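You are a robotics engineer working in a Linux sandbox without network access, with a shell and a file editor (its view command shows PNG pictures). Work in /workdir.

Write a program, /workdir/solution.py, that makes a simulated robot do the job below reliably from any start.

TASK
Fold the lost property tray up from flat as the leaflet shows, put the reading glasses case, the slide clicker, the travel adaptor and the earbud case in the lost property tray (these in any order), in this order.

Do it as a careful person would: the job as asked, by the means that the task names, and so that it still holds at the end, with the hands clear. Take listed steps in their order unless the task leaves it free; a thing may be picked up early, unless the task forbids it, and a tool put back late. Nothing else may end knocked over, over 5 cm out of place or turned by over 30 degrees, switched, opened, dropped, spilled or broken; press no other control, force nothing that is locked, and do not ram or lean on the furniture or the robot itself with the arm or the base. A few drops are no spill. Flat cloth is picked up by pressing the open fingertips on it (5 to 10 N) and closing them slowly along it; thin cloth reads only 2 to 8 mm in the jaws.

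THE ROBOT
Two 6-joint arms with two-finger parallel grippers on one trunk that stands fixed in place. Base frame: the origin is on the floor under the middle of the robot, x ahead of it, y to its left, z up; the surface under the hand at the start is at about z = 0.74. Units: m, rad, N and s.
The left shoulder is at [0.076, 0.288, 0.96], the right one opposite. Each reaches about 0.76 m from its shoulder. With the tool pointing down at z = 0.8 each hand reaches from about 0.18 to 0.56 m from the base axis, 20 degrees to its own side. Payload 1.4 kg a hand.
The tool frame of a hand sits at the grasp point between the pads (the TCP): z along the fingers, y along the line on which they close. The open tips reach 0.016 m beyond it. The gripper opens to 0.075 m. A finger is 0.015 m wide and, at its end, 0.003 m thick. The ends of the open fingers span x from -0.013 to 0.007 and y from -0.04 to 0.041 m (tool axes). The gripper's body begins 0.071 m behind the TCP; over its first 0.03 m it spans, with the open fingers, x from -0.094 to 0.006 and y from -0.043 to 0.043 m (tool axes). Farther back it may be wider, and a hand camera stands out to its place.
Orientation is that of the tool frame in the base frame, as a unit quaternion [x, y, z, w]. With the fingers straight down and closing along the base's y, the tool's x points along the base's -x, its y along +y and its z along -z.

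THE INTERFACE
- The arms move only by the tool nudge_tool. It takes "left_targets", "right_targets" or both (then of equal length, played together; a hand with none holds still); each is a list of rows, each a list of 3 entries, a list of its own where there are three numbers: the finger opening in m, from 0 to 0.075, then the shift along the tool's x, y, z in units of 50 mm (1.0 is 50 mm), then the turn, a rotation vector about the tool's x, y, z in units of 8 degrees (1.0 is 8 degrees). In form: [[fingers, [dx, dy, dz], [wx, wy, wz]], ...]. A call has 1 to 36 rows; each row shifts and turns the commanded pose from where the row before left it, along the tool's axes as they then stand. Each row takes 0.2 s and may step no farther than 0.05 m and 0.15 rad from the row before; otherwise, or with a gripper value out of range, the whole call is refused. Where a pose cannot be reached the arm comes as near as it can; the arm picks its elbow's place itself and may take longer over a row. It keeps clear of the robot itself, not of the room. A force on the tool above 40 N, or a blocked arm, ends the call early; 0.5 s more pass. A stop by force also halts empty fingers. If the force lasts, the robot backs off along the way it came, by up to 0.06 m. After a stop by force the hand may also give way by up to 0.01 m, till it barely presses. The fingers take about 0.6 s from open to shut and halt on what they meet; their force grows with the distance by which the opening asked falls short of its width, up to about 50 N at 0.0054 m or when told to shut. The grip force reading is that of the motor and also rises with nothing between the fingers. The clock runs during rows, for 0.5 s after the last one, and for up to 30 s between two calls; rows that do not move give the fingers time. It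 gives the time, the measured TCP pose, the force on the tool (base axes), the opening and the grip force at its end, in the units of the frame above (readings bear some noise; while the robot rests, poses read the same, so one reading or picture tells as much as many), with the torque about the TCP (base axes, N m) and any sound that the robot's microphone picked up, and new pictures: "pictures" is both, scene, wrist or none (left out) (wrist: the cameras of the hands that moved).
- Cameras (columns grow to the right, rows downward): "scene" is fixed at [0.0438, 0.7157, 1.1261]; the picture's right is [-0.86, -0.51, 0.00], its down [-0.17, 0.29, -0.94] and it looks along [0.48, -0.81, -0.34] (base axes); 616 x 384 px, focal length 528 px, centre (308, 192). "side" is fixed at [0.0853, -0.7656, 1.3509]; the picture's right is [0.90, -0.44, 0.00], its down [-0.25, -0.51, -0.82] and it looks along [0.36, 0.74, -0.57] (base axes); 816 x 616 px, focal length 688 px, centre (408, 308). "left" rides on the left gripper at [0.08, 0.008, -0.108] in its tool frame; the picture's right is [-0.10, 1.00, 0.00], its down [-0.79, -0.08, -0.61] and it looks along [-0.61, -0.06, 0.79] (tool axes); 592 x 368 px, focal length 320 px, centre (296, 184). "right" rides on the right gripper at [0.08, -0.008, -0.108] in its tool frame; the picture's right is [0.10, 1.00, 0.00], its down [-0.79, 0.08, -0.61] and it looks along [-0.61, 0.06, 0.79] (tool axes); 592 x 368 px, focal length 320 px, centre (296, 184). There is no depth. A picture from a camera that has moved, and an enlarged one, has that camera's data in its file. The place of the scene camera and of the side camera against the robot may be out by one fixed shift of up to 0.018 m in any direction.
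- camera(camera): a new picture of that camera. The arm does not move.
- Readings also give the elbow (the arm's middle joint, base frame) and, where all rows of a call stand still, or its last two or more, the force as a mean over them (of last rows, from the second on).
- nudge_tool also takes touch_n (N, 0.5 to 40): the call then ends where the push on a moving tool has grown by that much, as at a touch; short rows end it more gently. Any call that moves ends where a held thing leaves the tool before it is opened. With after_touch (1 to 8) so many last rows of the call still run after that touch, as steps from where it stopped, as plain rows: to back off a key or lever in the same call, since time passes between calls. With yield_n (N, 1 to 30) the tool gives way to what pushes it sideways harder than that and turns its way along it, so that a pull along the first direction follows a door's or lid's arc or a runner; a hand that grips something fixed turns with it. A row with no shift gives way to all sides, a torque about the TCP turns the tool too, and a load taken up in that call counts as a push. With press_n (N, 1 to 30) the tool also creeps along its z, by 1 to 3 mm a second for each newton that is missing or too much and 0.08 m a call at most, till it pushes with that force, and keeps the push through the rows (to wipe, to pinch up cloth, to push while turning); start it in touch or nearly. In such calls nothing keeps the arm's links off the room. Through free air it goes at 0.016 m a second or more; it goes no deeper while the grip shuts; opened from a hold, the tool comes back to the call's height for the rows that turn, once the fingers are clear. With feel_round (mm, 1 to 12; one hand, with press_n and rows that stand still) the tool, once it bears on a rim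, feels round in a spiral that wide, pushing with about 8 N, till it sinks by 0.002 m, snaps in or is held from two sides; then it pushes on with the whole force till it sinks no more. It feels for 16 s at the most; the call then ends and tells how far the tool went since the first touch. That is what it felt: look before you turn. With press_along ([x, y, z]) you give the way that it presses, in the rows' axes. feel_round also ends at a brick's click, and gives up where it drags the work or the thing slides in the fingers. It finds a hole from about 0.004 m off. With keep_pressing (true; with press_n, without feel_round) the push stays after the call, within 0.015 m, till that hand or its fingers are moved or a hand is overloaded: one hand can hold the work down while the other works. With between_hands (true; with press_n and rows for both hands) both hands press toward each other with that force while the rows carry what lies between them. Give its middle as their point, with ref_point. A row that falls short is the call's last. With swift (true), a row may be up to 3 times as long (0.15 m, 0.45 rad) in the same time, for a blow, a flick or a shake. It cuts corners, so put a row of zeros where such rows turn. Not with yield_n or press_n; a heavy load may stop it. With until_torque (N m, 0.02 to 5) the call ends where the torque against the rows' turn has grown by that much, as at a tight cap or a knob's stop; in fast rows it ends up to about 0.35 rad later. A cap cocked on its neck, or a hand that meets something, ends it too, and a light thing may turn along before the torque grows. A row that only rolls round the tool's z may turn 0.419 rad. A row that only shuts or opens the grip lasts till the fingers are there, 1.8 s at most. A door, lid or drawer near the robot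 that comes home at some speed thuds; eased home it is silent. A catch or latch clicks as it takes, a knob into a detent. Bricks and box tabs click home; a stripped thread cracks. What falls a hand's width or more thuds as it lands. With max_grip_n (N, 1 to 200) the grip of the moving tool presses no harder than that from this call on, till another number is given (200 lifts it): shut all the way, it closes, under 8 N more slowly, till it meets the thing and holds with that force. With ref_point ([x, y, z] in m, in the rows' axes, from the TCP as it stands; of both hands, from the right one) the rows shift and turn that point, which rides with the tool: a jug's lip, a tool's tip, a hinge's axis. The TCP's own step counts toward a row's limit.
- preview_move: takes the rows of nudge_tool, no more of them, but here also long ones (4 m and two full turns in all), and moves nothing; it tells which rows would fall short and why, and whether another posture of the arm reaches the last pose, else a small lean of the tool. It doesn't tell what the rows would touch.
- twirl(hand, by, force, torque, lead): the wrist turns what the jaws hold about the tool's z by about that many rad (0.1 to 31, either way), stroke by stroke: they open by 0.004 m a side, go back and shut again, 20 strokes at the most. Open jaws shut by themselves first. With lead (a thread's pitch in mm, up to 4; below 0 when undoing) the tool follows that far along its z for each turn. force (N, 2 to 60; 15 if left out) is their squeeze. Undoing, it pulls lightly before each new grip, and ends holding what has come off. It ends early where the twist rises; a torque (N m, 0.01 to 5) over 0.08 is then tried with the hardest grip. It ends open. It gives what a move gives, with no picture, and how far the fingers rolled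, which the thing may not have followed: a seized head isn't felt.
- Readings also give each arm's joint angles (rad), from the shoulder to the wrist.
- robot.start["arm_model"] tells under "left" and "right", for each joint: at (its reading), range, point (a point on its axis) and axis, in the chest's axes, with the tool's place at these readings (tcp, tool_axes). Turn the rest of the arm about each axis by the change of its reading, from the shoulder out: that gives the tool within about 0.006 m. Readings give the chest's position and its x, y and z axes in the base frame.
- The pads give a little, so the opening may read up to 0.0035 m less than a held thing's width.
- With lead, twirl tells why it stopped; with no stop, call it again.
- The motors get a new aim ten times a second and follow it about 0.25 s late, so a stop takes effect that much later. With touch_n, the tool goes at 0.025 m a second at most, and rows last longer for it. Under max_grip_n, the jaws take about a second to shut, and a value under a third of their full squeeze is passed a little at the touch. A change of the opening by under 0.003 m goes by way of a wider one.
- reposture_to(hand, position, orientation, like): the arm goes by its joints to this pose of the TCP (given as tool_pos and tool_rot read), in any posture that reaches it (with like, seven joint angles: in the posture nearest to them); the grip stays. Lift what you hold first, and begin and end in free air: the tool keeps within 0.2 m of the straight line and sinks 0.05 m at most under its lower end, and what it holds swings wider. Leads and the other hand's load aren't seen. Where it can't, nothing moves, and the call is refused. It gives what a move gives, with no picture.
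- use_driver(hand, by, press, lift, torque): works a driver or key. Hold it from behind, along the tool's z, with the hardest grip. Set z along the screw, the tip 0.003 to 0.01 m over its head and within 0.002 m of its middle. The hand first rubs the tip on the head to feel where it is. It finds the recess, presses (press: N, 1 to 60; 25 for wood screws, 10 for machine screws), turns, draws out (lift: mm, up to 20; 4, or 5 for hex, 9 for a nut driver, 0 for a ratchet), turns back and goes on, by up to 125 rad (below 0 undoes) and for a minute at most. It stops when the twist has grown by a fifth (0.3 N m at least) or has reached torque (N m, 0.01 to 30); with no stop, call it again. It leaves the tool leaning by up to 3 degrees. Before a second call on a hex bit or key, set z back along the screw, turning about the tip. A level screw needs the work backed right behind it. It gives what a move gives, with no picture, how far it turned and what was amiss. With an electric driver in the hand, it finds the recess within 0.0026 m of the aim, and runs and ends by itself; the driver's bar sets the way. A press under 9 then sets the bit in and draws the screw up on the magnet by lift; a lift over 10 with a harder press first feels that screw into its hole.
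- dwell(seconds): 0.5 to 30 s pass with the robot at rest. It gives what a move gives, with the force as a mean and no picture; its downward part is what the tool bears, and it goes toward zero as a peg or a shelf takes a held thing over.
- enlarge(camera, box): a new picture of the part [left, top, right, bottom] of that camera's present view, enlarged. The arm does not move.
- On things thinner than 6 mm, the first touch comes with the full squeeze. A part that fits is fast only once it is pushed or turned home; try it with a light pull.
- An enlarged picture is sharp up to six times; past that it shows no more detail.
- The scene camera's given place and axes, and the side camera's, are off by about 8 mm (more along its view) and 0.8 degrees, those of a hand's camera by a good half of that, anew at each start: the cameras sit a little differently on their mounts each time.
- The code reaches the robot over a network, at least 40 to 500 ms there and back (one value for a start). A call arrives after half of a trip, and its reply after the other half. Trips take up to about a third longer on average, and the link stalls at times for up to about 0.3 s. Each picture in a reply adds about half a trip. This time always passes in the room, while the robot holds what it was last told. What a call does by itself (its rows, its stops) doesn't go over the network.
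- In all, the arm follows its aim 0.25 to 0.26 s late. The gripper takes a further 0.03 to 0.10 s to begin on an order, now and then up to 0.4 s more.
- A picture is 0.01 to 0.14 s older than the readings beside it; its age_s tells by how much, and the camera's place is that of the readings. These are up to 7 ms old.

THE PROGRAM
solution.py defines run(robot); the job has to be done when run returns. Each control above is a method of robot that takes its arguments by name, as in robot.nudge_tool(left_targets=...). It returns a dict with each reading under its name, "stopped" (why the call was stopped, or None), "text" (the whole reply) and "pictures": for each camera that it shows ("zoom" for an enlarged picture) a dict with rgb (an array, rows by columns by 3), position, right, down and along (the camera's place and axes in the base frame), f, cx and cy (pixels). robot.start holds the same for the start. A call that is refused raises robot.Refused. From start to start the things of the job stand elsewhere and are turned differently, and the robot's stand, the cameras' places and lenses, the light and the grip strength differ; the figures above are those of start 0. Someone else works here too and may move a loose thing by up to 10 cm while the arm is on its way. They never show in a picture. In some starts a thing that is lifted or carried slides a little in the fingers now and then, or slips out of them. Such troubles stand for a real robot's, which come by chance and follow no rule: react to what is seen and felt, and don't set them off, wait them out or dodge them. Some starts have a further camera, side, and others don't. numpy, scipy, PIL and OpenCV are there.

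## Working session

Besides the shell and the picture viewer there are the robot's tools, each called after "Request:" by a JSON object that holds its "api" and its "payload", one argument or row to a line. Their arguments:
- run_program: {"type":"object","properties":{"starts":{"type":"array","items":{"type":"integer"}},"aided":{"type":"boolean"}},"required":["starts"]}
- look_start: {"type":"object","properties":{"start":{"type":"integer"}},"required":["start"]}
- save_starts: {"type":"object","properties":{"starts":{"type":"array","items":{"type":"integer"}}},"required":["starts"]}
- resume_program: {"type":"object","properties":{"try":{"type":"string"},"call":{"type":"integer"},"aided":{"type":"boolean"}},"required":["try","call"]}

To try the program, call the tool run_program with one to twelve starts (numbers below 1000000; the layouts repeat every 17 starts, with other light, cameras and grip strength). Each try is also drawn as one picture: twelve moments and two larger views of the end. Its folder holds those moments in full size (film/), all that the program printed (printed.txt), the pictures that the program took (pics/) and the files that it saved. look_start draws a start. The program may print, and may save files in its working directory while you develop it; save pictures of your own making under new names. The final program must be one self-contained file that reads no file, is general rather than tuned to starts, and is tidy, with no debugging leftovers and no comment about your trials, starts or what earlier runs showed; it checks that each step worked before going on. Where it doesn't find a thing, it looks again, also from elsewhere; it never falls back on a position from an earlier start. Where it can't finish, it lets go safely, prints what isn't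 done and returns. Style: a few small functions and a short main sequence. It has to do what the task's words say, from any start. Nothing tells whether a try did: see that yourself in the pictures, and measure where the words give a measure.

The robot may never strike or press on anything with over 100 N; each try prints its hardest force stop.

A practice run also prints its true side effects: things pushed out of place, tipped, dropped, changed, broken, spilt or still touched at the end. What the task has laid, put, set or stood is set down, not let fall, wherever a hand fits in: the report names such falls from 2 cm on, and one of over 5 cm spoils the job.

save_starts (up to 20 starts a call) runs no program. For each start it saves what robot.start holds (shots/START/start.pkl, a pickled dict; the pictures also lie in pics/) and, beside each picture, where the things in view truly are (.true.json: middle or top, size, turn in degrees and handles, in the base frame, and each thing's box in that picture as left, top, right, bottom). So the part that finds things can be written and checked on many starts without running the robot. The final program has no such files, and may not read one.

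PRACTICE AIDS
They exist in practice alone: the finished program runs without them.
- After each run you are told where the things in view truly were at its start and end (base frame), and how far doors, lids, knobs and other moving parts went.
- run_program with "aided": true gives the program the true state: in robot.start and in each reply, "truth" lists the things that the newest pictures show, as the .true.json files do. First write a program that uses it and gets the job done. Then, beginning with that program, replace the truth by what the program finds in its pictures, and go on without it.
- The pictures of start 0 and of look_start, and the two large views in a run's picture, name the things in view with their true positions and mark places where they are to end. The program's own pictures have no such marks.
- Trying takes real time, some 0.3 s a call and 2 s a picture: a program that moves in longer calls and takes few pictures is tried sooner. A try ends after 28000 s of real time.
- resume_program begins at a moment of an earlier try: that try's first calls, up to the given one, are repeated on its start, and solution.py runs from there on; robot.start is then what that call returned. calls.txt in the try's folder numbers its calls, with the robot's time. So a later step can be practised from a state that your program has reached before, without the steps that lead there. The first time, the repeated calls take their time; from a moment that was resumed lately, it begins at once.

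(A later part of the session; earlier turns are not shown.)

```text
truly, at the end (base frame, m): lost property tray middle [0.403, -0.04, 0.741], turned -94.0 degrees; reading glasses case middle [0.37, -0.002, 0.759], turned -3.0 degrees; lost property tray inside top [0.407, -0.04, 0.743], turned -94.0 degrees; slide clicker middle [0.437, -0.087, 0.753], turned -3.0 degrees; travel adaptor middle [0.371, -0.112, 0.762], turned -4.0 degrees; earbud case middle [0.438, 0.014, 0.755], turned 83.0 degrees; lost property tray right wall top middle [0.395, -0.16, 0.794], turned to 91.6 degrees (shut 90.0, open 0.0); lost property tray right front ear middle [0.352, -0.157, 0.767], turned to 89.6 degrees (shut 90.0, open 0.0); lost property tray right outer wall middle [0.395, -0.163, 0.768], turned to 89.5 degrees (shut 90.0, open 0.0); lost property tray right inner wall middle [0.395, -0.156, 0.768], turned to 87.6 degrees (shut 90.0, open 0.0); lost property tray right back ear middle [0.438, -0.163, 0.769], turned to 89.6 degrees (shut 90.0, open 0.0); lost property tray left front ear middle [0.368, 0.083, 0.767], turned to 89.6 degrees (shut 90.0, open 0.0); lost property tray left wall top middle [0.41, 0.08, 0.795], turned to 89.7 degrees (shut 90.0, open 0.0); lost property tray left outer wall middle [0.411, 0.083, 0.768], turned to 89.5 degrees (shut 90.0, open 0.0); lost property tray left inner wall middle [0.41, 0.076, 0.768], turned to 89.6 degrees (shut 90.0, open 0.0); lost property tray front wall middle [0.326, -0.035, 0.768], turned to 89.2 degrees (shut 90.0, open 0.0)
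truly, parts that move: lost property tray right front ear turns from 90 (shut) to 0 (open) degrees: 0 at the start, -3.4 to 150.7 on the way, 89.6 at the end; lost property tray right outer wall turns from 90 (shut) to 0 (open) degrees: 0 at the start, 0 to 90.6 on the way, 89.5 at the end; lost property tray front wall turns from 90 (shut) to 0 (open) degrees: 0 at the start, 0 to 137 on the way, 89.2 at the end; lost property tray right wall top turns from 90 (shut) to 0 (open) degrees: 0 at the start, -0.2 to 110.2 on the way, 91.6 at the end; lost property tray right inner wall turns from 90 (shut) to 0 (open) degrees: 0 at the start, 0 to 108.4 on the way, 87.6 at the end; lost property tray right back ear turns from 90 (shut) to 0 (open) degrees: 0 at the start, -20.2 to 152.3 on the way, 89.6 at the end; lost property tray back wall turns from 90 (shut) to 0 (open) degrees: 0 at the start, 0 to 143.4 on the way, 86.9 at the end; lost property tray left inner wall turns from 90 (shut) to 0 (open) degrees: 0 at the start, -0.1 to 109.7 on the way, 89.6 at the end
The tray is folded and the four things are in it.

start 75: the program ran to its end; ended at 999 s after 512 calls; force stops 0; side effects: none; picture: runs/112_start75/film.png
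truly, at the start (base frame, m): lost property tray middle [0.378, -0.047, 0.741], turned -76.0 degrees; reading glasses case middle [0.582, 0.212, 0.756], turned -90.0 degrees; lost property tray inside top [0.382, -0.046, 0.743], turned -76.0 degrees; slide clicker middle [0.365, -0.382, 0.75], turned 137.0 degrees; travel adaptor middle [0.308, -0.497, 0.759], turned -142.0 degrees; earbud case middle [0.223, 0.219, 0.752], turned -16.0 degrees; lost property tray right front ear middle [0.315, -0.221, 0.741], turned to 0.0 degrees (shut 90.0, open 0.0); lost property tray right wall top middle [0.42, -0.222, 0.741], turned to 0.0 degrees (shut 90.0, open 0.0); lost property tray right outer wall middle [0.413, -0.193, 0.741], turned to 0.0 degrees (shut 90.0, open 0.0); lost property tray right inner wall middle [0.427, -0.25, 0.741], turned to 0.0 degrees (shut 90.0, open 0.0); lost property tray front wall middle [0.278, -0.071, 0.741], turned to 0.0 degrees (shut 90.0, open 0.0); lost property tray right back ear middle [0.513, -0.173, 0.741], turned to 0.0 degrees (shut 90.0, open 0.0); lost property tray left inner wall middle [0.329, 0.157, 0.741], turned to 0.0 degrees (shut 90.0, open 0.0); lost property tray back wall middle [0.478, -0.023, 0.741], turned to 0.0 degrees (shut 90.0, open 0.0); lost property tray left wall top middle [0.336, 0.128, 0.741], turned to 0.0 degrees (shut 90.0, open 0.0); lost property tray left back ear middle [0.441, 0.127, 0.741], turned to 0.0 degrees (shut 90.0, open 0.0)
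truly, at the end (base frame, m): lost property tray middle [0.392, -0.042, 0.741], turned -87.0 degrees; reading glasses case middle [0.353, -0.004, 0.759], turned -176.0 degrees; lost property tray inside top [0.396, -0.042, 0.743], turned -87.0 degrees; slide clicker middle [0.433, -0.084, 0.753], turned -177.0 degrees; travel adaptor middle [0.371, -0.118, 0.762], turned 5.0 degrees; earbud case middle [0.418, 0.017, 0.755], turned -91.0 degrees; lost property tray right front ear middle [0.355, -0.164, 0.768], turned to 89.6 degrees (shut 90.0, open 0.0); lost property tray right wall top middle [0.398, -0.162, 0.794], turned to 94.2 degrees (shut 90.0, open 0.0); lost property tray right outer wall middle [0.398, -0.165, 0.768], turned to 89.5 degrees (shut 90.0, open 0.0); lost property tray right inner wall middle [0.398, -0.158, 0.768], turned to 85.0 degrees (shut 90.0, open 0.0); lost property tray right back ear middle [0.441, -0.16, 0.768], turned to 89.6 degrees (shut 90.0, open 0.0); lost property tray left wall top middle [0.385, 0.078, 0.795], turned to 86.1 degrees (shut 90.0, open 0.0); lost property tray left front ear middle [0.342, 0.076, 0.768], turned to 89.6 degrees (shut 90.0, open 0.0); lost property tray left outer wall middle [0.385, 0.082, 0.768], turned to 89.5 degrees (shut 90.0, open 0.0); lost property tray front wall middle [0.314, -0.046, 0.768], turned to 87.4 degrees (shut 90.0, open 0.0); lost property tray left inner wall middle [0.386, 0.074, 0.769], turned to 93.1 degrees (shut 90.0, open 0.0)
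truly, parts that move: lost property tray right front ear turns from 90 (shut) to 0 (open) degrees: 0 at the start, -4.2 to 151.4 on the way, 89.6 at the end; lost property tray right wall top turns from 90 (shut) to 0 (open) degrees: 0 at the start, -0.2 to 106.1 on the way, 94.2 at the end; lost property tray right outer wall turns from 90 (shut) to 0 (open) degrees: 0 at the start, 0 to 90.1 on the way, 89.5 at the end; lost property tray right inner wall turns from 90 (shut) to 0 (open) degrees: 0 at the start, 0 to 99.3 on the way, 85 at the end; lost property tray front wall turns from 90 (shut) to 0 (open) degrees: 0 at the start, 0 to 137.6 on the way, 87.4 at the end; lost property tray right back ear turns from 90 (shut) to 0 (open) degrees: 0 at the start, -19 to 151.4 on the way, 89.6 at the end; lost property tray left inner wall turns from 90 (shut) to 0 (open) degrees: 0 at the start, -0.1 to 110.1 on the way, 93.1 at the end; lost property tray back wall turns from 90 (shut) to 0 (open) degrees: 0 at the start, 0 to 143 on the way, 87.2 at the end
The tray is folded and the four things are in it.

start 69: the program ran to its end; ended at 1044 s after 493 calls; force stops 0; side effects: none; picture: runs/112_start69/film.png
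truly, at the start (base frame, m): lost property tray middle [0.389, -0.071, 0.741], turned -71.0 degrees; reading glasses case middle [0.348, 0.264, 0.756], turned 164.0 degrees; lost property tray inside top [0.393, -0.07, 0.743], turned -71.0 degrees; slide clicker middle [0.453, -0.344, 0.75], turned 89.0 degrees; travel adaptor middle [0.39, -0.456, 0.759], turned 119.0 degrees; earbud case middle [0.562, 0.303, 0.752], turned 137.0 degrees; lost property tray left wall top middle [0.331, 0.099, 0.741], turned to 0.0 degrees (shut 90.0, open 0.0); lost property tray left outer wall middle [0.341, 0.071, 0.741], turned to 0.0 degrees (shut 90.0, open 0.0); lost property tray left inner wall middle [0.322, 0.127, 0.741], turned to 0.0 degrees (shut 90.0, open 0.0); lost property tray left front ear middle [0.243, 0.042, 0.741], turned to 0.0 degrees (shut 90.0, open 0.0); lost property tray left back ear middle [0.436, 0.108, 0.741], turned to 0.0 degrees (shut 90.0, open 0.0); lost property tray right front ear middle [0.343, -0.25, 0.741], turned to 0.0 degrees (shut 90.0, open 0.0); lost property tray front wall middle [0.292, -0.105, 0.741], turned to 0.0 degrees (shut 90.0, open 0.0); lost property tray back wall middle [0.487, -0.038, 0.741], turned to 0.0 degrees (shut 90.0, open 0.0); lost property tray right outer wall middle [0.438, -0.213, 0.741], turned to 0.0 degrees (shut 90.0, open 0.0); lost property tray right wall top middle [0.448, -0.241, 0.741], turned to 0.0 degrees (shut 90.0, open 0.0)
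truly, at the end (base frame, m): lost property tray middle [0.4, -0.037, 0.741], turned -88.0 degrees; reading glasses case middle [0.363, 0.0, 0.759], turned 2.0 degrees; lost property tray inside top [0.404, -0.037, 0.743], turned -88.0 degrees; slide clicker middle [0.442, -0.08, 0.753], turned -178.0 degrees; travel adaptor middle [0.38, -0.111, 0.762], turned -176.0 degrees; earbud case middle [0.432, 0.013, 0.755], turned 95.0 degrees; lost property tray right front ear middle [0.364, -0.159, 0.766], turned to 89.6 degrees (shut 90.0, open 0.0); lost property tray right wall top middle [0.406, -0.157, 0.794], turned to 94.2 degrees (shut 90.0, open 0.0); lost property tray right outer wall middle [0.406, -0.16, 0.768], turned to 89.5 degrees (shut 90.0, open 0.0); lost property tray right inner wall middle [0.405, -0.153, 0.768], turned to 85.0 degrees (shut 90.0, open 0.0); lost property tray right back ear middle [0.449, -0.155, 0.769], turned to 89.6 degrees (shut 90.0, open 0.0); lost property tray left wall top middle [0.395, 0.083, 0.794], turned to 91.9 degrees (shut 90.0, open 0.0); lost property tray left front ear middle [0.354, 0.081, 0.766], turned to 89.6 degrees (shut 90.0, open 0.0); lost property tray left outer wall middle [0.395, 0.087, 0.768], turned to 89.5 degrees (shut 90.0, open 0.0); lost property tray left inner wall middle [0.395, 0.08, 0.768], turned to 87.3 degrees (shut 90.0, open 0.0); lost property tray front wall middle [0.325, -0.04, 0.768], turned to 91.1 degrees (shut 90.0, open 0.0)
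truly, parts that move: lost property tray left wall top turns from 90 (shut) to 0 (open) degrees: 0 at the start, -0.2 to 103.9 on the way, 91.9 at the end; lost property tray left outer wall turns from 90 (shut) to 0 (open) degrees: 0 at the start, -0.2 to 90.5 on the way, 89.5 at the end; lost property tray left inner wall turns from 90 (shut) to 0 (open) degrees: 0 at the start, -0.2 to 109.2 on the way, 87.3 at the end; lost property tray left front ear turns from 90 (shut) to 0 (open) degrees: 0 at the start, -3.2 to 150.9 on the way, 89.6 at the end; lost property tray left back ear turns from 90 (shut) to 0 (open) degrees: 0 at the start, -20.5 to 150.9 on the way, 89.6 at the end; lost property tray right front ear turns from 90 (shut) to 0 (open) degrees: 0 at the start, -3.2 to 151 on the way, 89.6 at the end; lost property tray front wall turns from 90 (shut) to 0 (open) degrees: 0 at the start, 0 to 136.9 on the way, 91.1 at the end; lost property tray back wall turns from 90 (shut) to 0 (open) degrees: 0 at the start, 0 to 143.5 on the way, 86.6 at the end
The tray is folded and the four things are in it.

start 72: the program ran to its end; ended at 969 s after 490 calls; force stops 0; side effects: none; picture: runs/112_start72/film.png
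truly, at the start (base frame, m): lost property tray middle [0.401, -0.001, 0.741], turned 97.0 degrees; reading glasses case middle [0.439, 0.33, 0.756], turned -54.0 degrees; lost property tray inside top [0.397, -0.002, 0.743], turned 97.0 degrees; slide clicker middle [0.426, -0.485, 0.75], turned 120.0 degrees; travel adaptor middle [0.309, -0.352, 0.759], turned -102.0 degrees; earbud case middle [0.292, 0.314, 0.752], turned 23.0 degrees; lost property tray left back ear middle [0.318, -0.166, 0.741], turned to 0.0 degrees (shut 90.0, open 0.0); lost property tray right back ear middle [0.282, 0.14, 0.741], turned to 0.0 degrees (shut 90.0, open 0.0); lost property tray right outer wall middle [0.384, 0.148, 0.741], turned to 0.0 degrees (shut 90.0, open 0.0); lost property tray right wall top middle [0.38, 0.177, 0.741], turned to 0.0 degrees (shut 90.0, open 0.0); lost property tray right inner wall middle [0.377, 0.207, 0.741], turned to 0.0 degrees (shut 90.0, open 0.0); lost property tray left outer wall middle [0.419, -0.15, 0.741], turned to 0.0 degrees (shut 90.0, open 0.0); lost property tray left wall top middle [0.422, -0.18, 0.741], turned to 0.0 degrees (shut 90.0, open 0.0); lost property tray back wall middle [0.299, -0.013, 0.741], turned to 0.0 degrees (shut 90.0, open 0.0); lost property tray left inner wall middle [0.426, -0.209, 0.741], turned to 0.0 degrees (shut 90.0, open 0.0); lost property tray right front ear middle [0.485, 0.164, 0.741], turned to 0.0 degrees (shut 90.0, open 0.0)
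truly, at the end (base frame, m): lost property tray middle [0.41, 0.002, 0.741], turned 92.0 degrees; reading glasses case middle [0.369, 0.042, 0.759], turned 180.0 degrees; lost property tray inside top [0.406, 0.001, 0.743], turned 92.0 degrees; slide clicker middle [0.45, -0.044, 0.753], turned -178.0 degrees; travel adaptor middle [0.385, -0.074, 0.762], turned 2.0 degrees; earbud case middle [0.438, 0.055, 0.755], turned -89.0 degrees; lost property tray right wall top middle [0.405, 0.122, 0.795], turned to 89.7 degrees (shut 90.0, open 0.0); lost property tray right back ear middle [0.362, 0.12, 0.768], turned to 89.6 degrees (shut 90.0, open 0.0); lost property tray left back ear middle [0.372, -0.12, 0.768], turned to 89.6 degrees (shut 90.0, open 0.0); lost property tray left wall top middle [0.416, -0.118, 0.794], turned to 94.3 degrees (shut 90.0, open 0.0); lost property tray right outer wall middle [0.405, 0.125, 0.768], turned to 89.4 degrees (shut 90.0, open 0.0); lost property tray right inner wall middle [0.405, 0.118, 0.768], turned to 89.5 degrees (shut 90.0, open 0.0); lost property tray left outer wall middle [0.416, -0.122, 0.768], turned to 89.5 degrees (shut 90.0, open 0.0); lost property tray left inner wall middle [0.415, -0.115, 0.768], turned to 84.9 degrees (shut 90.0, open 0.0); lost property tray right front ear middle [0.449, 0.124, 0.769], turned to 89.6 degrees (shut 90.0, open 0.0); lost property tray left front ear middle [0.459, -0.117, 0.769], turned to 89.6 degrees (shut 90.0, open 0.0)
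truly, parts that move: lost property tray left back ear turns from 90 (shut) to 0 (open) degrees: 0 at the start, -4.9 to 151.5 on the way, 89.6 at the end; lost property tray right back ear turns from 90 (shut) to 0 (open) degrees: 0 at the start, -4.9 to 151 on the way, 89.6 at the end; lost property tray right outer wall turns from 90 (shut) to 0 (open) degrees: 0 at the start, -0.3 to 90 on the way, 89.4 at the end; lost property tray right wall top turns from 90 (shut) to 0 (open) degrees: 0 at the start, -0.2 to 105.4 on the way, 89.7 at the end; lost property tray right inner wall turns from 90 (shut) to 0 (open) degrees: 0 at the start, 0 to 104.4 on the way, 89.5 at the end; lost property tray left outer wall turns from 90 (shut) to 0 (open) degrees: 0 at the start, 0 to 90.2 on the way, 89.5 at the end; lost property tray left wall top turns from 90 (shut) to 0 (open) degrees: 0 at the start, -0.2 to 107.8 on the way, 94.3 at the end; lost property tray back wall turns from 90 (shut) to 0 (open) degrees: 0 at the start, 0 to 137 on the way, 87.3 at the end
The tray is folded and the four things are in it.

start 74: the program ran to its end; ended at 972 s after 473 calls; force stops 0; side effects: none; picture: runs/112_start74/film.png
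truly, at the start (base frame, m): lost property tray middle [0.43, 0.115, 0.741], turned -110.0 degrees; reading glasses case middle [0.57, 0.425, 0.756], turned -70.0 degrees; lost property tray inside top [0.434, 0.114, 0.743], turned -110.0 degrees; slide clicker middle [0.6, -0.181, 0.75], turned -5.0 degrees; travel adaptor middle [0.464, -0.306, 0.759], turned -87.0 degrees; earbud case middle [0.327, 0.382, 0.752], turned 48.0 degrees; lost property tray right inner wall middle [0.359, -0.082, 0.741], turned to 0.0 degrees (shut 90.0, open 0.0); lost property tray left front ear middle [0.387, 0.295, 0.741], turned to 0.0 degrees (shut 90.0, open 0.0); lost property tray right wall top middle [0.369, -0.054, 0.741], turned to 0.0 degrees (shut 90.0, open 0.0); lost property tray right outer wall middle [0.379, -0.026, 0.741], turned to 0.0 degrees (shut 90.0, open 0.0); lost property tray right front ear middle [0.282, 0.005, 0.741], turned to 0.0 degrees (shut 90.0, open 0.0); lost property tray left outer wall middle [0.482, 0.256, 0.741], turned to 0.0 degrees (shut 90.0, open 0.0); lost property tray left wall top middle [0.492, 0.284, 0.741], turned to 0.0 degrees (shut 90.0, open 0.0); lost property tray front wall middle [0.333, 0.15, 0.741], turned to 0.0 degrees (shut 90.0, open 0.0); lost property tray left inner wall middle [0.502, 0.312, 0.741], turned to 0.0 degrees (shut 90.0, open 0.0); lost property tray right back ear middle [0.473, -0.065, 0.741], turned to 0.0 degrees (shut 90.0, open 0.0)
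truly, at the end (base frame, m): lost property tray middle [0.385, 0.045, 0.741], turned -88.0 degrees; reading glasses case middle [0.346, 0.082, 0.759], turned -178.0 degrees; lost property tray inside top [0.389, 0.045, 0.743], turned -88.0 degrees; slide clicker middle [0.424, 0.012, 0.753], turned 5.0 degrees; travel adaptor middle [0.36, -0.034, 0.762], turned 4.0 degrees; earbud case middle [0.41, 0.106, 0.755], turned -88.0 degrees; lost property tray left wall top middle [0.38, 0.165, 0.795], turned to 86.5 degrees (shut 90.0, open 0.0); lost property tray left front ear middle [0.336, 0.163, 0.769], turned to 89.6 degrees (shut 90.0, open 0.0); lost property tray left outer wall middle [0.38, 0.168, 0.768], turned to 89.5 degrees (shut 90.0, open 0.0); lost property tray left inner wall middle [0.38, 0.161, 0.769], turned to 92.7 degrees (shut 90.0, open 0.0); lost property tray left back ear middle [0.423, 0.166, 0.768], turned to 89.6 degrees (shut 90.0, open 0.0); lost property tray right wall top middle [0.389, -0.075, 0.794], turned to 91.3 degrees (shut 90.0, open 0.0); lost property tray right front ear middle [0.346, -0.077, 0.769], turned to 89.6 degrees (shut 90.0, open 0.0); lost property tray right outer wall middle [0.39, -0.079, 0.768], turned to 89.4 degrees (shut 90.0, open 0.0); lost property tray right inner wall middle [0.389, -0.072, 0.768], turned to 87.9 degrees (shut 90.0, open 0.0); lost property tray front wall middle [0.307, 0.042, 0.768], turned to 86.5 degrees (shut 90.0, open 0.0)
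truly, parts that move: lost property tray right inner wall turns from 90 (shut) to 0 (open) degrees: 0 at the start, 0 to 108.8 on the way, 87.9 at the end; lost property tray left front ear turns from 90 (shut) to 0 (open) degrees: 0 at the start, -4.2 to 151.2 on the way, 89.6 at the end; lost property tray right wall top turns from 90 (shut) to 0 (open) degrees: 0 at the start, -0.2 to 103.8 on the way, 91.3 at the end; lost property tray right outer wall turns from 90 (shut) to 0 (open) degrees: 0 at the start, 0 to 90 on the way, 89.4 at the end; lost property tray right front ear turns from 90 (shut) to 0 (open) degrees: 0 at the start, -4.2 to 151.9 on the way, 89.6 at the end; lost property tray left outer wall turns from 90 (shut) to 0 (open) degrees: 0 at the start, -0.1 to 90.3 on the way, 89.5 at the end; lost property tray left wall top turns from 90 (shut) to 0 (open) degrees: 0 at the start, -0.3 to 103.1 on the way, 86.5 at the end; lost property tray front wall turns from 90 (shut) to 0 (open) degrees: 0 at the start, 0 to 137.6 on the way, 86.5 at the end
The tray is folded and the four things are in it.

start 84: the program ran to its end; ended at 979 s after 507 calls; force stops 0; side effects: none; picture: runs/112_start84/film.png
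truly, at the start (base frame, m): lost property tray middle [0.332, 0.038, 0.741], turned -92.0 degrees; reading glasses case middle [0.373, 0.377, 0.756], turned 9.0 degrees; lost property tray inside top [0.336, 0.038, 0.743], turned -92.0 degrees; slide clicker middle [0.569, -0.261, 0.75], turned 104.0 degrees; travel adaptor middle [0.297, -0.318, 0.759], turned 51.0 degrees; earbud case middle [0.242, 0.392, 0.752], turned -98.0 degrees; lost property tray left wall top middle [0.339, 0.218, 0.741], turned to 0.0 degrees (shut 90.0, open 0.0); lost property tray left outer wall middle [0.338, 0.188, 0.741], turned to 0.0 degrees (shut 90.0, open 0.0); lost property tray left inner wall middle [0.34, 0.247, 0.741], turned to 0.0 degrees (shut 90.0, open 0.0); lost property tray left back ear middle [0.44, 0.188, 0.741], turned to 0.0 degrees (shut 90.0, open 0.0); lost property tray left front ear middle [0.236, 0.196, 0.741], turned to 0.0 degrees (shut 90.0, open 0.0); lost property tray right front ear middle [0.224, -0.112, 0.741], turned to 0.0 degrees (shut 90.0, open 0.0); lost property tray right outer wall middle [0.326, -0.112, 0.741], turned to 0.0 degrees (shut 90.0, open 0.0); lost property tray right wall top middle [0.325, -0.142, 0.741], turned to 0.0 degrees (shut 90.0, open 0.0); lost property tray front wall middle [0.229, 0.042, 0.741], turned to 0.0 degrees (shut 90.0, open 0.0); lost property tray right inner wall middle [0.324, -0.171, 0.741], turned to 0.0 degrees (shut 90.0, open 0.0)
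truly, at the end (base frame, m): lost property tray middle [0.425, -0.002, 0.741], turned -93.0 degrees; reading glasses case middle [0.391, 0.039, 0.759], turned 177.0 degrees; lost property tray inside top [0.429, -0.002, 0.743], turned -93.0 degrees; slide clicker middle [0.462, -0.043, 0.753], turned 176.0 degrees; travel adaptor middle [0.392, -0.073, 0.762], turned 178.0 degrees; earbud case middle [0.459, 0.057, 0.755], turned 85.0 degrees; lost property tray left front ear middle [0.388, 0.12, 0.769], turned to 89.6 degrees (shut 90.0, open 0.0); lost property tray left wall top middle [0.431, 0.118, 0.795], turned to 87.1 degrees (shut 90.0, open 0.0); lost property tray right front ear middle [0.374, -0.12, 0.769], turned to 89.6 degrees (shut 90.0, open 0.0); lost property tray right wall top middle [0.418, -0.122, 0.794], turned to 92.5 degrees (shut 90.0, open 0.0); lost property tray left outer wall middle [0.432, 0.121, 0.768], turned to 89.4 degrees (shut 90.0, open 0.0); lost property tray left inner wall middle [0.431, 0.114, 0.769], turned to 92.1 degrees (shut 90.0, open 0.0); lost property tray right outer wall middle [0.418, -0.126, 0.768], turned to 89.4 degrees (shut 90.0, open 0.0); lost property tray right inner wall middle [0.418, -0.118, 0.768], turned to 86.7 degrees (shut 90.0, open 0.0); lost property tray left back ear middle [0.475, 0.115, 0.769], turned to 89.6 degrees (shut 90.0, open 0.0); lost property tray right back ear middle [0.462, -0.125, 0.769], turned to 89.6 degrees (shut 90.0, open 0.0)
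truly, parts that move: lost property tray left wall top turns from 90 (shut) to 0 (open) degrees: 0 at the start, -0.3 to 107.4 on the way, 87.1 at the end; lost property tray left outer wall turns from 90 (shut) to 0 (open) degrees: 0 at the start, 0 to 90.4 on the way, 89.4 at the end; lost property tray left inner wall turns from 90 (shut) to 0 (open) degrees: 0 at the start, 0 to 113.6 on the way, 92.1 at the end; lost property tray left back ear turns from 90 (shut) to 0 (open) degrees: 0 at the start, -23.8 to 150 on the way, 89.6 at the end; lost property tray left front ear turns from 90 (shut) to 0 (open) degrees: 0 at the start, -1.7 to 151.8 on the way, 89.6 at the end; lost property tray right front ear turns from 90 (shut) to 0 (open) degrees: 0 at the start, -1.7 to 151.8 on the way, 89.6 at the end; lost property tray right outer wall turns from 90 (shut) to 0 (open) degrees: 0 at the start, -0.2 to 90.5 on the way, 89.4 at the end; lost property tray right wall top turns from 90 (shut) to 0 (open) degrees: 0 at the start, -0.2 to 104.9 on the way, 92.5 at the end
The tray is folded and the four things are in it.

start 85: the program ran to its end; ended at 1240 s after 594 calls; force stops 0; side effects: none; picture: runs/112_start85/film.png
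truly, at the start (base frame, m): lost property tray middle [0.438, -0.128, 0.741], turned 80.0 degrees; reading glasses case middle [0.513, 0.19, 0.756], turned 59.0 degrees; lost property tray inside top [0.435, -0.127, 0.743], turned 80.0 degrees; slide clicker middle [0.685, -0.329, 0.75], turned -48.0 degrees; travel adaptor middle [0.379, -0.402, 0.759], turned -49.0 degrees; earbud case middle [0.32, 0.279, 0.752], turned -13.0 degrees; lost property tray right back ear middle [0.366, 0.042, 0.741], turned to 0.0 degrees (shut 90.0, open 0.0); lost property tray left back ear middle [0.311, -0.262, 0.741], turned to 0.0 degrees (shut 90.0, open 0.0); lost property tray back wall middle [0.337, -0.11, 0.741], turned to 0.0 degrees (shut 90.0, open 0.0); lost property tray left outer wall middle [0.412, -0.276, 0.741], turned to 0.0 degrees (shut 90.0, open 0.0); lost property tray left wall top middle [0.406, -0.305, 0.741], turned to 0.0 degrees (shut 90.0, open 0.0); lost property tray left inner wall middle [0.401, -0.334, 0.741], turned to 0.0 degrees (shut 90.0, open 0.0); lost property tray right outer wall middle [0.465, 0.019, 0.741], turned to 0.0 degrees (shut 90.0, open 0.0); lost property tray right wall top middle [0.471, 0.049, 0.741], turned to 0.0 degrees (shut 90.0, open 0.0); lost property tray right inner wall middle [0.476, 0.078, 0.741], turned to 0.0 degrees (shut 90.0, open 0.0); lost property tray left front ear middle [0.511, -0.298, 0.741], turned to 0.0 degrees (shut 90.0, open 0.0)
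truly, at the end (base frame, m): lost property tray middle [0.401, -0.027, 0.741], turned 94.0 degrees; reading glasses case middle [0.363, 0.011, 0.759], turned 5.0 degrees; lost property tray inside top [0.397, -0.028, 0.743], turned 94.0 degrees; slide clicker middle [0.437, -0.072, 0.753], turned 4.0 degrees; travel adaptor middle [0.372, -0.105, 0.762], turned 4.0 degrees; earbud case middle [0.426, 0.028, 0.755], turned -90.0 degrees; lost property tray left back ear middle [0.365, -0.15, 0.769], turned to 89.6 degrees (shut 90.0, open 0.0); lost property tray left wall top middle [0.409, -0.147, 0.794], turned to 93.5 degrees (shut 90.0, open 0.0); lost property tray left outer wall middle [0.409, -0.151, 0.768], turned to 89.5 degrees (shut 90.0, open 0.0); lost property tray left inner wall middle [0.409, -0.144, 0.768], turned to 85.7 degrees (shut 90.0, open 0.0); lost property tray right wall top middle [0.393, 0.093, 0.795], turned to 90.0 degrees (shut 90.0, open 0.0); lost property tray right back ear middle [0.349, 0.089, 0.769], turned to 89.6 degrees (shut 90.0, open 0.0); lost property tray left front ear middle [0.452, -0.144, 0.768], turned to 89.6 degrees (shut 90.0, open 0.0); lost property tray right outer wall middle [0.393, 0.096, 0.768], turned to 89.4 degrees (shut 90.0, open 0.0); lost property tray right inner wall middle [0.393, 0.089, 0.768], turned to 89.2 degrees (shut 90.0, open 0.0); lost property tray right front ear middle [0.436, 0.095, 0.768], turned to 89.6 degrees (shut 90.0, open 0.0)
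truly, parts that move: lost property tray right back ear turns from 90 (shut) to 0 (open) degrees: 0 at the start, -5.3 to 151.8 on the way, 89.6 at the end; lost property tray left back ear turns from 90 (shut) to 0 (open) degrees: 0 at the start, -5.3 to 152.1 on the way, 89.6 at the end; lost property tray back wall turns from 90 (shut) to 0 (open) degrees: 0 at the start, 0 to 137.2 on the way, 85.9 at the end; lost property tray left outer wall turns from 90 (shut) to 0 (open) degrees: 0 at the start, 0 to 90.5 on the way, 89.5 at the end; lost property tray left wall top turns from 90 (shut) to 0 (open) degrees: 0 at the start, -0.5 to 99.4 on the way, 93.5 at the end; lost property tray left inner wall turns from 90 (shut) to 0 (open) degrees: 0 at the start, -0.1 to 109.8 on the way, 85.7 at the end; lost property tray right outer wall turns from 90 (shut) to 0 (open) degrees: 0 at the start, 0 to 90.5 on the way, 89.4 at the end; lost property tray right wall top turns from 90 (shut) to 0 (open) degrees: 0 at the start, -0.2 to 102.8 on the way, 90 at the end
The tray is folded and the four things are in it.

start 90: the program ran to its end; ended at 832 s after 466 calls; force stops 0; side effects: none; picture: runs/112_start90/film.png
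truly, at the start (base frame, m): lost property tray middle [0.52, -0.026, 0.741], turned -111.0 degrees; reading glasses case middle [0.489, 0.335, 0.756], turned -113.0 degrees; lost property tray inside top [0.524, -0.028, 0.743], turned -111.0 degrees; slide clicker middle [0.529, -0.332, 0.75], turned 32.0 degrees; travel adaptor middle [0.383, -0.288, 0.759], turned -9.0 degrees; earbud case middle [0.363, 0.217, 0.752], turned -16.0 degrees; lost property tray front wall middle [0.423, 0.01, 0.741], turned to 0.0 degrees (shut 90.0, open 0.0); lost property tray right front ear middle [0.37, -0.135, 0.741], turned to 0.0 degrees (shut 90.0, open 0.0); lost property tray left front ear middle [0.479, 0.154, 0.741], turned to 0.0 degrees (shut 90.0, open 0.0); lost property tray right outer wall middle [0.467, -0.167, 0.741], turned to 0.0 degrees (shut 90.0, open 0.0); lost property tray right wall top middle [0.457, -0.195, 0.741], turned to 0.0 degrees (shut 90.0, open 0.0); lost property tray right inner wall middle [0.447, -0.222, 0.741], turned to 0.0 degrees (shut 90.0, open 0.0); lost property tray left outer wall middle [0.573, 0.114, 0.741], turned to 0.0 degrees (shut 90.0, open 0.0); lost property tray left wall top middle [0.583, 0.142, 0.741], turned to 0.0 degrees (shut 90.0, open 0.0); lost property tray left inner wall middle [0.593, 0.17, 0.741], turned to 0.0 degrees (shut 90.0, open 0.0); lost property tray back wall middle [0.617, -0.062, 0.741], turned to 0.0 degrees (shut 90.0, open 0.0)
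truly, at the end (base frame, m): lost property tray middle [0.402, -0.027, 0.741], turned -90.0 degrees; reading glasses case middle [0.489, 0.335, 0.756], turned -113.0 degrees; lost property tray inside top [0.406, -0.027, 0.743], turned -90.0 degrees; slide clicker middle [0.392, -0.42, 0.75], turned 68.0 degrees; travel adaptor middle [0.492, -0.375, 0.759], turned -102.0 degrees; earbud case middle [0.364, 0.414, 0.752], turned 24.0 degrees; lost property tray right inner wall middle [0.402, -0.171, 0.808], turned to 22.4 degrees (shut 90.0, open 0.0); lost property tray right wall top middle [0.402, -0.186, 0.783], turned to 55.0 degrees (shut 90.0, open 0.0); lost property tray right front ear middle [0.36, -0.148, 0.766], turned to 88.3 degrees (shut 90.0, open 0.0); lost property tray right outer wall middle [0.402, -0.169, 0.761], turned to 46.4 degrees (shut 90.0, open 0.0); lost property tray left front ear middle [0.36, 0.093, 0.766], turned to 89.6 degrees (shut 90.0, open 0.0); lost property tray left wall top middle [0.401, 0.093, 0.795], turned to 89.1 degrees (shut 90.0, open 0.0); lost property tray right back ear middle [0.443, -0.148, 0.766], turned to 88.3 degrees (shut 90.0, open 0.0); lost property tray left outer wall middle [0.401, 0.097, 0.768], turned to 89.5 degrees (shut 90.0, open 0.0); lost property tray left inner wall middle [0.401, 0.09, 0.769], turned to 90.1 degrees (shut 90.0, open 0.0); lost property tray left back ear middle [0.443, 0.093, 0.766], turned to 89.6 degrees (shut 90.0, open 0.0)
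truly, parts that move: lost property tray front wall turns from 90 (shut) to 0 (open) degrees: 0 at the start, 0 to 137.5 on the way, 91 at the end; lost property tray right front ear turns from 90 (shut) to 0 (open) degrees: 0 at the start, -4 to 151.9 on the way, 88.3 at the end; lost property tray left front ear turns from 90 (shut) to 0 (open) degrees: 0 at the start, -4 to 151.4 on the way, 89.6 at the end; lost property tray right outer wall turns from 90 (shut) to 0 (open) degrees: 0 at the start, 0 to 82.7 on the way, 46.4 at the end; lost property tray right wall top turns from 90 (shut) to 0 (open) degrees: 0 at the start, -0.2 to 106.7 on the way, 55 at the end; lost property tray right inner wall turns from 90 (shut) to 0 (open) degrees: 0 at the start, 0 to 33.2 on the way, 22.4 at the end; lost property tray left outer wall turns from 90 (shut) to 0 (open) degrees: 0 at the start, -0.1 to 90.5 on the way, 89.5 at the end; lost property tray left wall top turns from 90 (shut) to 0 (open) degrees: 0 at the start, -0.2 to 108.7 on the way, 89.1 at the end
Stopped: the tabs of an end wall do not click. Not done: fold the end walls up and lock them; put the things in the tray

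start 95: the program ran to its end; ended at 735 s after 411 calls; force stops 2, the hardest at 45 N; side effects: none; picture: runs/112_start95/film.png
truly, at the start (base frame, m): lost property tray middle [0.409, -0.13, 0.741], turned -96.0 degrees; reading glasses case middle [0.656, 0.287, 0.756], turned 169.0 degrees; lost property tray inside top [0.413, -0.13, 0.743], turned -96.0 degrees; slide clicker middle [0.437, -0.422, 0.75], turned -132.0 degrees; travel adaptor middle [0.337, -0.477, 0.759], turned -158.0 degrees; earbud case middle [0.414, 0.218, 0.752], turned -129.0 degrees; lost property tray left front ear middle [0.324, 0.034, 0.741], turned to 0.0 degrees (shut 90.0, open 0.0); lost property tray front wall middle [0.307, -0.119, 0.741], turned to 0.0 degrees (shut 90.0, open 0.0); lost property tray left outer wall middle [0.425, 0.02, 0.741], turned to 0.0 degrees (shut 90.0, open 0.0); lost property tray left wall top middle [0.428, 0.049, 0.741], turned to 0.0 degrees (shut 90.0, open 0.0); lost property tray left inner wall middle [0.431, 0.079, 0.741], turned to 0.0 degrees (shut 90.0, open 0.0); lost property tray left back ear middle [0.527, 0.013, 0.741], turned to 0.0 degrees (shut 90.0, open 0.0); lost property tray right inner wall middle [0.388, -0.338, 0.741], turned to 0.0 degrees (shut 90.0, open 0.0); lost property tray right front ear middle [0.292, -0.273, 0.741], turned to 0.0 degrees (shut 90.0, open 0.0); lost property tray back wall middle [0.512, -0.14, 0.741], turned to 0.0 degrees (shut 90.0, open 0.0); lost property tray right wall top middle [0.391, -0.309, 0.741], turned to 0.0 degrees (shut 90.0, open 0.0)
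truly, at the end (base frame, m): lost property tray middle [0.367, -0.025, 0.741], turned -92.0 degrees; reading glasses case middle [0.656, 0.287, 0.756], turned 169.0 degrees; lost property tray inside top [0.371, -0.025, 0.743], turned -92.0 degrees; slide clicker middle [0.437, -0.422, 0.75], turned -132.0 degrees; travel adaptor middle [0.337, -0.477, 0.759], turned -158.0 degrees; earbud case middle [0.357, 0.378, 0.752], turned -164.0 degrees; lost property tray right inner wall middle [0.361, -0.183, 0.805], turned to 16.8 degrees (shut 90.0, open 0.0); lost property tray right wall top middle [0.36, -0.191, 0.776], turned to 53.7 degrees (shut 90.0, open 0.0); lost property tray right front ear middle [0.318, -0.147, 0.768], turned to 83.2 degrees (shut 90.0, open 0.0); lost property tray right outer wall middle [0.361, -0.169, 0.757], turned to 36.0 degrees (shut 90.0, open 0.0); lost property tray right back ear middle [0.405, -0.15, 0.768], turned to 83.3 degrees (shut 90.0, open 0.0); lost property tray left wall top middle [0.371, 0.096, 0.794], turned to 90.7 degrees (shut 90.0, open 0.0); lost property tray left front ear middle [0.328, 0.097, 0.768], turned to 89.6 degrees (shut 90.0, open 0.0); lost property tray left outer wall middle [0.371, 0.099, 0.768], turned to 89.5 degrees (shut 90.0, open 0.0); lost property tray left inner wall middle [0.371, 0.092, 0.768], turned to 88.6 degrees (shut 90.0, open 0.0); lost property tray left back ear middle [0.414, 0.094, 0.768], turned to 89.6 degrees (shut 90.0, open 0.0)
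truly, parts that move: lost property tray left front ear turns from 90 (shut) to 0 (open) degrees: 0 at the start, -4.9 to 151 on the way, 89.6 at the end; lost property tray front wall turns from 90 (shut) to 0 (open) degrees: 0 at the start, 0 to 138 on the way, 87.6 at the end; lost property tray left outer wall turns from 90 (shut) to 0 (open) degrees: 0 at the start, 0 to 90.4 on the way, 89.5 at the end; lost property tray left wall top turns from 90 (shut) to 0 (open) degrees: 0 at the start, -0.2 to 103 on the way, 90.7 at the end; lost property tray left inner wall turns from 90 (shut) to 0 (open) degrees: 0 at the start, 0 to 110.7 on the way, 88.6 at the end; lost property tray left back ear turns from 90 (shut) to 0 (open) degrees: 0 at the start, -20 to 151.1 on the way, 89.6 at the end; lost property tray right inner wall turns from 90 (shut) to 0 (open) degrees: 0 at the start, 0 to 38.8 on the way, 16.8 at the end; lost property tray right front ear turns from 90 (shut) to 0 (open) degrees: 0 at the start, -4.9 to 151.7 on the way, 83.2 at the end
Stopped: the tabs of an end wall do not click. Not done: fold the end walls up and lock them; put the things in the tray

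start 99: the program ran to its end; ended at 1044 s after 463 calls; force stops 0; side effects: none; picture: runs/112_start99/film.png
truly, at the start (base frame, m): lost property tray middle [0.35, -0.085, 0.741], turned -92.0 degrees; reading glasses case middle [0.427, 0.281, 0.756], turned 42.0 degrees; lost property tray inside top [0.354, -0.085, 0.743], turned -92.0 degrees; slide clicker middle [0.255, -0.422, 0.75], turned -127.0 degrees; travel adaptor middle [0.33, -0.525, 0.759], turned -86.0 degrees; earbud case middle [0.221, 0.335, 0.752], turned 172.0 degrees; lost property tray right wall top middle [0.344, -0.265, 0.741], turned to 0.0 degrees (shut 90.0, open 0.0); lost property tray right outer wall middle [0.345, -0.235, 0.741], turned to 0.0 degrees (shut 90.0, open 0.0); lost property tray right inner wall middle [0.343, -0.294, 0.741], turned to 0.0 degrees (shut 90.0, open 0.0); lost property tray right front ear middle [0.243, -0.236, 0.741], turned to 0.0 degrees (shut 90.0, open 0.0); lost property tray right back ear middle [0.446, -0.243, 0.741], turned to 0.0 degrees (shut 90.0, open 0.0); lost property tray front wall middle [0.247, -0.081, 0.741], turned to 0.0 degrees (shut 90.0, open 0.0); lost property tray back wall middle [0.453, -0.089, 0.741], turned to 0.0 degrees (shut 90.0, open 0.0); lost property tray left inner wall middle [0.358, 0.124, 0.741], turned to 0.0 degrees (shut 90.0, open 0.0); lost property tray left wall top middle [0.357, 0.095, 0.741], turned to 0.0 degrees (shut 90.0, open 0.0); lost property tray left outer wall middle [0.356, 0.065, 0.741], turned to 0.0 degrees (shut 90.0, open 0.0)
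truly, at the end (base frame, m): lost property tray middle [0.38, -0.044, 0.741], turned -91.0 degrees; reading glasses case middle [0.345, 0.001, 0.759], turned -2.0 degrees; lost property tray inside top [0.384, -0.045, 0.743], turned -91.0 degrees; slide clicker middle [0.419, -0.094, 0.753], turned -2.0 degrees; travel adaptor middle [0.352, -0.119, 0.762], turned -2.0 degrees; earbud case middle [0.411, 0.012, 0.755], turned 89.0 degrees; lost property tray right wall top middle [0.377, -0.165, 0.794], turned to 90.7 degrees (shut 90.0, open 0.0); lost property tray right front ear middle [0.333, -0.163, 0.769], turned to 89.6 degrees (shut 90.0, open 0.0); lost property tray right outer wall middle [0.377, -0.168, 0.768], turned to 89.4 degrees (shut 90.0, open 0.0); lost property tray right inner wall middle [0.377, -0.161, 0.768], turned to 88.5 degrees (shut 90.0, open 0.0); lost property tray right back ear middle [0.421, -0.166, 0.769], turned to 89.6 degrees (shut 90.0, open 0.0); lost property tray left wall top middle [0.383, 0.076, 0.795], turned to 89.7 degrees (shut 90.0, open 0.0); lost property tray left front ear middle [0.34, 0.077, 0.769], turned to 89.6 degrees (shut 90.0, open 0.0); lost property tray left outer wall middle [0.383, 0.079, 0.768], turned to 89.4 degrees (shut 90.0, open 0.0); lost property tray left inner wall middle [0.383, 0.072, 0.768], turned to 89.5 degrees (shut 90.0, open 0.0); lost property tray front wall middle [0.302, -0.042, 0.768], turned to 86.5 degrees (shut 90.0, open 0.0)
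truly, parts that move: lost property tray right wall top turns from 90 (shut) to 0 (open) degrees: 0 at the start, -0.2 to 105.6 on the way, 90.7 at the end; lost property tray right outer wall turns from 90 (shut) to 0 (open) degrees: 0 at the start, 0 to 90.4 on the way, 89.4 at the end; lost property tray right inner wall turns from 90 (shut) to 0 (open) degrees: 0 at the start, 0 to 109.7 on the way, 88.5 at the end; lost property tray right front ear turns from 90 (shut) to 0 (open) degrees: 0 at the start, -3.4 to 151.3 on the way, 89.6 at the end; lost property tray right back ear turns from 90 (shut) to 0 (open) degrees: 0 at the start, -21 to 151.1 on the way, 89.6 at the end; lost property tray front wall turns from 90 (shut) to 0 (open) degrees: 0 at the start, 0 to 137 on the way, 86.5 at the end; lost property tray back wall turns from 90 (shut) to 0 (open) degrees: 0 at the start, 0 to 143.7 on the way, 86.7 at the end; lost property tray left inner wall turns from 90 (shut) to 0 (open) degrees: 0 at the start, 0 to 111.3 on the way, 89.5 at the end
The tray is folded and the four things are in it.
```

```bash
cd /workdir/runs; for s in 78 90 95; do echo "== $s"; awk '/CKPT raise_long/{f=1} f{print}' 112_start$s/log.txt | cut -c1-150; done; for s in 73 82 75 69 72 74 84 85 99; do echo "== $s"; awk '/CKPT fold_ears/{f=1} f{print} /CKPT fold_ends/{exit}' 112_start$s/log.txt | grep -v "CKPT\|SOUND\|held thing\|seat True" | cut -c1-120; done
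```

```text
== 78
CKPT raise_long_walls 215 t=457 real=576
F=81 N=81 eFL=-8 eFR=-8 |-10,2,1
CKPT fold_ears 262 t=562 real=719
F=86 N=82 eFL=77 eFR=77 eNL=78 eNR=78 |-13,0,0
  STOP 303 the held thing left the tool; the commanded p  squeeze_end:1319<lock_end:1360<fold_end:1379<fold_ends:1389
  SOUND click, click squeeze_end:1322<lock_end:1360<fold_end:1379<fold_ends:1389
seat True 2 call 316
  miss 0.14 look:882<fold_end:1372<fold_en
drag [ 0.405 -0.04   0.   ]
  miss 0.08 centre:959<fold_end:1373<fold_
roll failed [12. 55.]
roll failed [13. 56.]
roll failed [14. 57.]
Stopped: the tabs of an end wall do not click. Not done: fold the end walls up and lock them; put the things in the tray
== 90
CKPT raise_long_walls 291 t=536 real=663
F=80 N=82 eFL=-8 eFR=-8 |-8,4,1
CKPT fold_ears 338 t=635 real=762
F=86 N=82 eFL=77 eFR=76 eNL=77 eNR=77 |-13,5,0
  SOUND click, click seat_tabs:1339<lock_end:1360<fold_end:1379<fold_ends:1389
seat True 2 call 394
roll failed [10. 56.]
roll failed [14. 56.]
roll failed [14. 55.]
Stopped: the tabs of an end wall do not click. Not done: fold the end walls up and lock them; put the things in the tray
== 95
CKPT raise_long_walls 215 t=415 real=538
F=81 N=82 eFL=-8 eFR=-8 |-10,1,1
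CKPT fold_ears 262 t=512 real=663
F=86 N=83 eFL=77 eFR=76 eNL=77 eNR=78 |-12,-2,0
  STOP 300 the held thing left the tool; the commanded p  roll_inner_wall:1310<lock_end:1360<fold_end:1379<fold_ends:1
  STOP 302 the held thing left the tool; the commanded p  roll_inner_wall:1310<lock_end:1360<fold_end:1379<fold_ends:1
  STOP 305 the held thing left the tool; the commanded p  squeeze_end:1319<lock_end:1360<fold_end:1379<fold_ends:1389
  SOUND click, click seat_tabs:1339<lock_end:1360<fold_end:1379<fold_ends:1389
seat True 2 call 326
  miss 0.08 look:882<fold_end:1372<fold_en
  STOP 362 the force on the tool passed its limit at 40   raise_end:1296<fold_end:1378<fold_ends:1389
roll failed [ 3. 57.]
roll failed [ 3. 56.]
  STOP 397 the force on the tool passed its limit at 45   roll_inner_wall:1311<lock_end:1360<fold_end:1379<fold_ends:1
roll failed [11. 57.]
Stopped: the tabs of an end wall do not click. Not done: fold the end walls up and lock them; put the things in the tray
== 73
F=86 N=81 eFL=76 eFR=77 eNL=78 eNR=77 |-14,5,1
roll failed [ 4. 59.]
== 82
F=86 N=81 eFL=77 eFR=78 eNL=78 eNR=77 |-4,-8,-1
== 75
F=86 N=82 eFL=77 eFR=77 eNL=78 eNR=77 |-1,0,-0
== 69
F=86 N=82 eFL=78 eFR=78 eNL=78 eNR=78 |-9,2,0
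== 72
F=87 N=82 eFL=77 eFR=77 eNL=78 eNR=78 |6,1,-1
== 74
F=87 N=82 eFL=77 eFR=78 eNL=78 eNR=78 |9,4,-0
== 84
F=87 N=80 eFL=77 eFR=77 eNL=78 eNR=78 |4,-8,-4
== 85
F=86 N=82 eFL=77 eFR=78 eNL=78 eNR=78 |-6,4,-0
== 99
F=86 N=82 eFL=78 eFR=78 eNL=78 eNR=78 |-4,-7,-2
```

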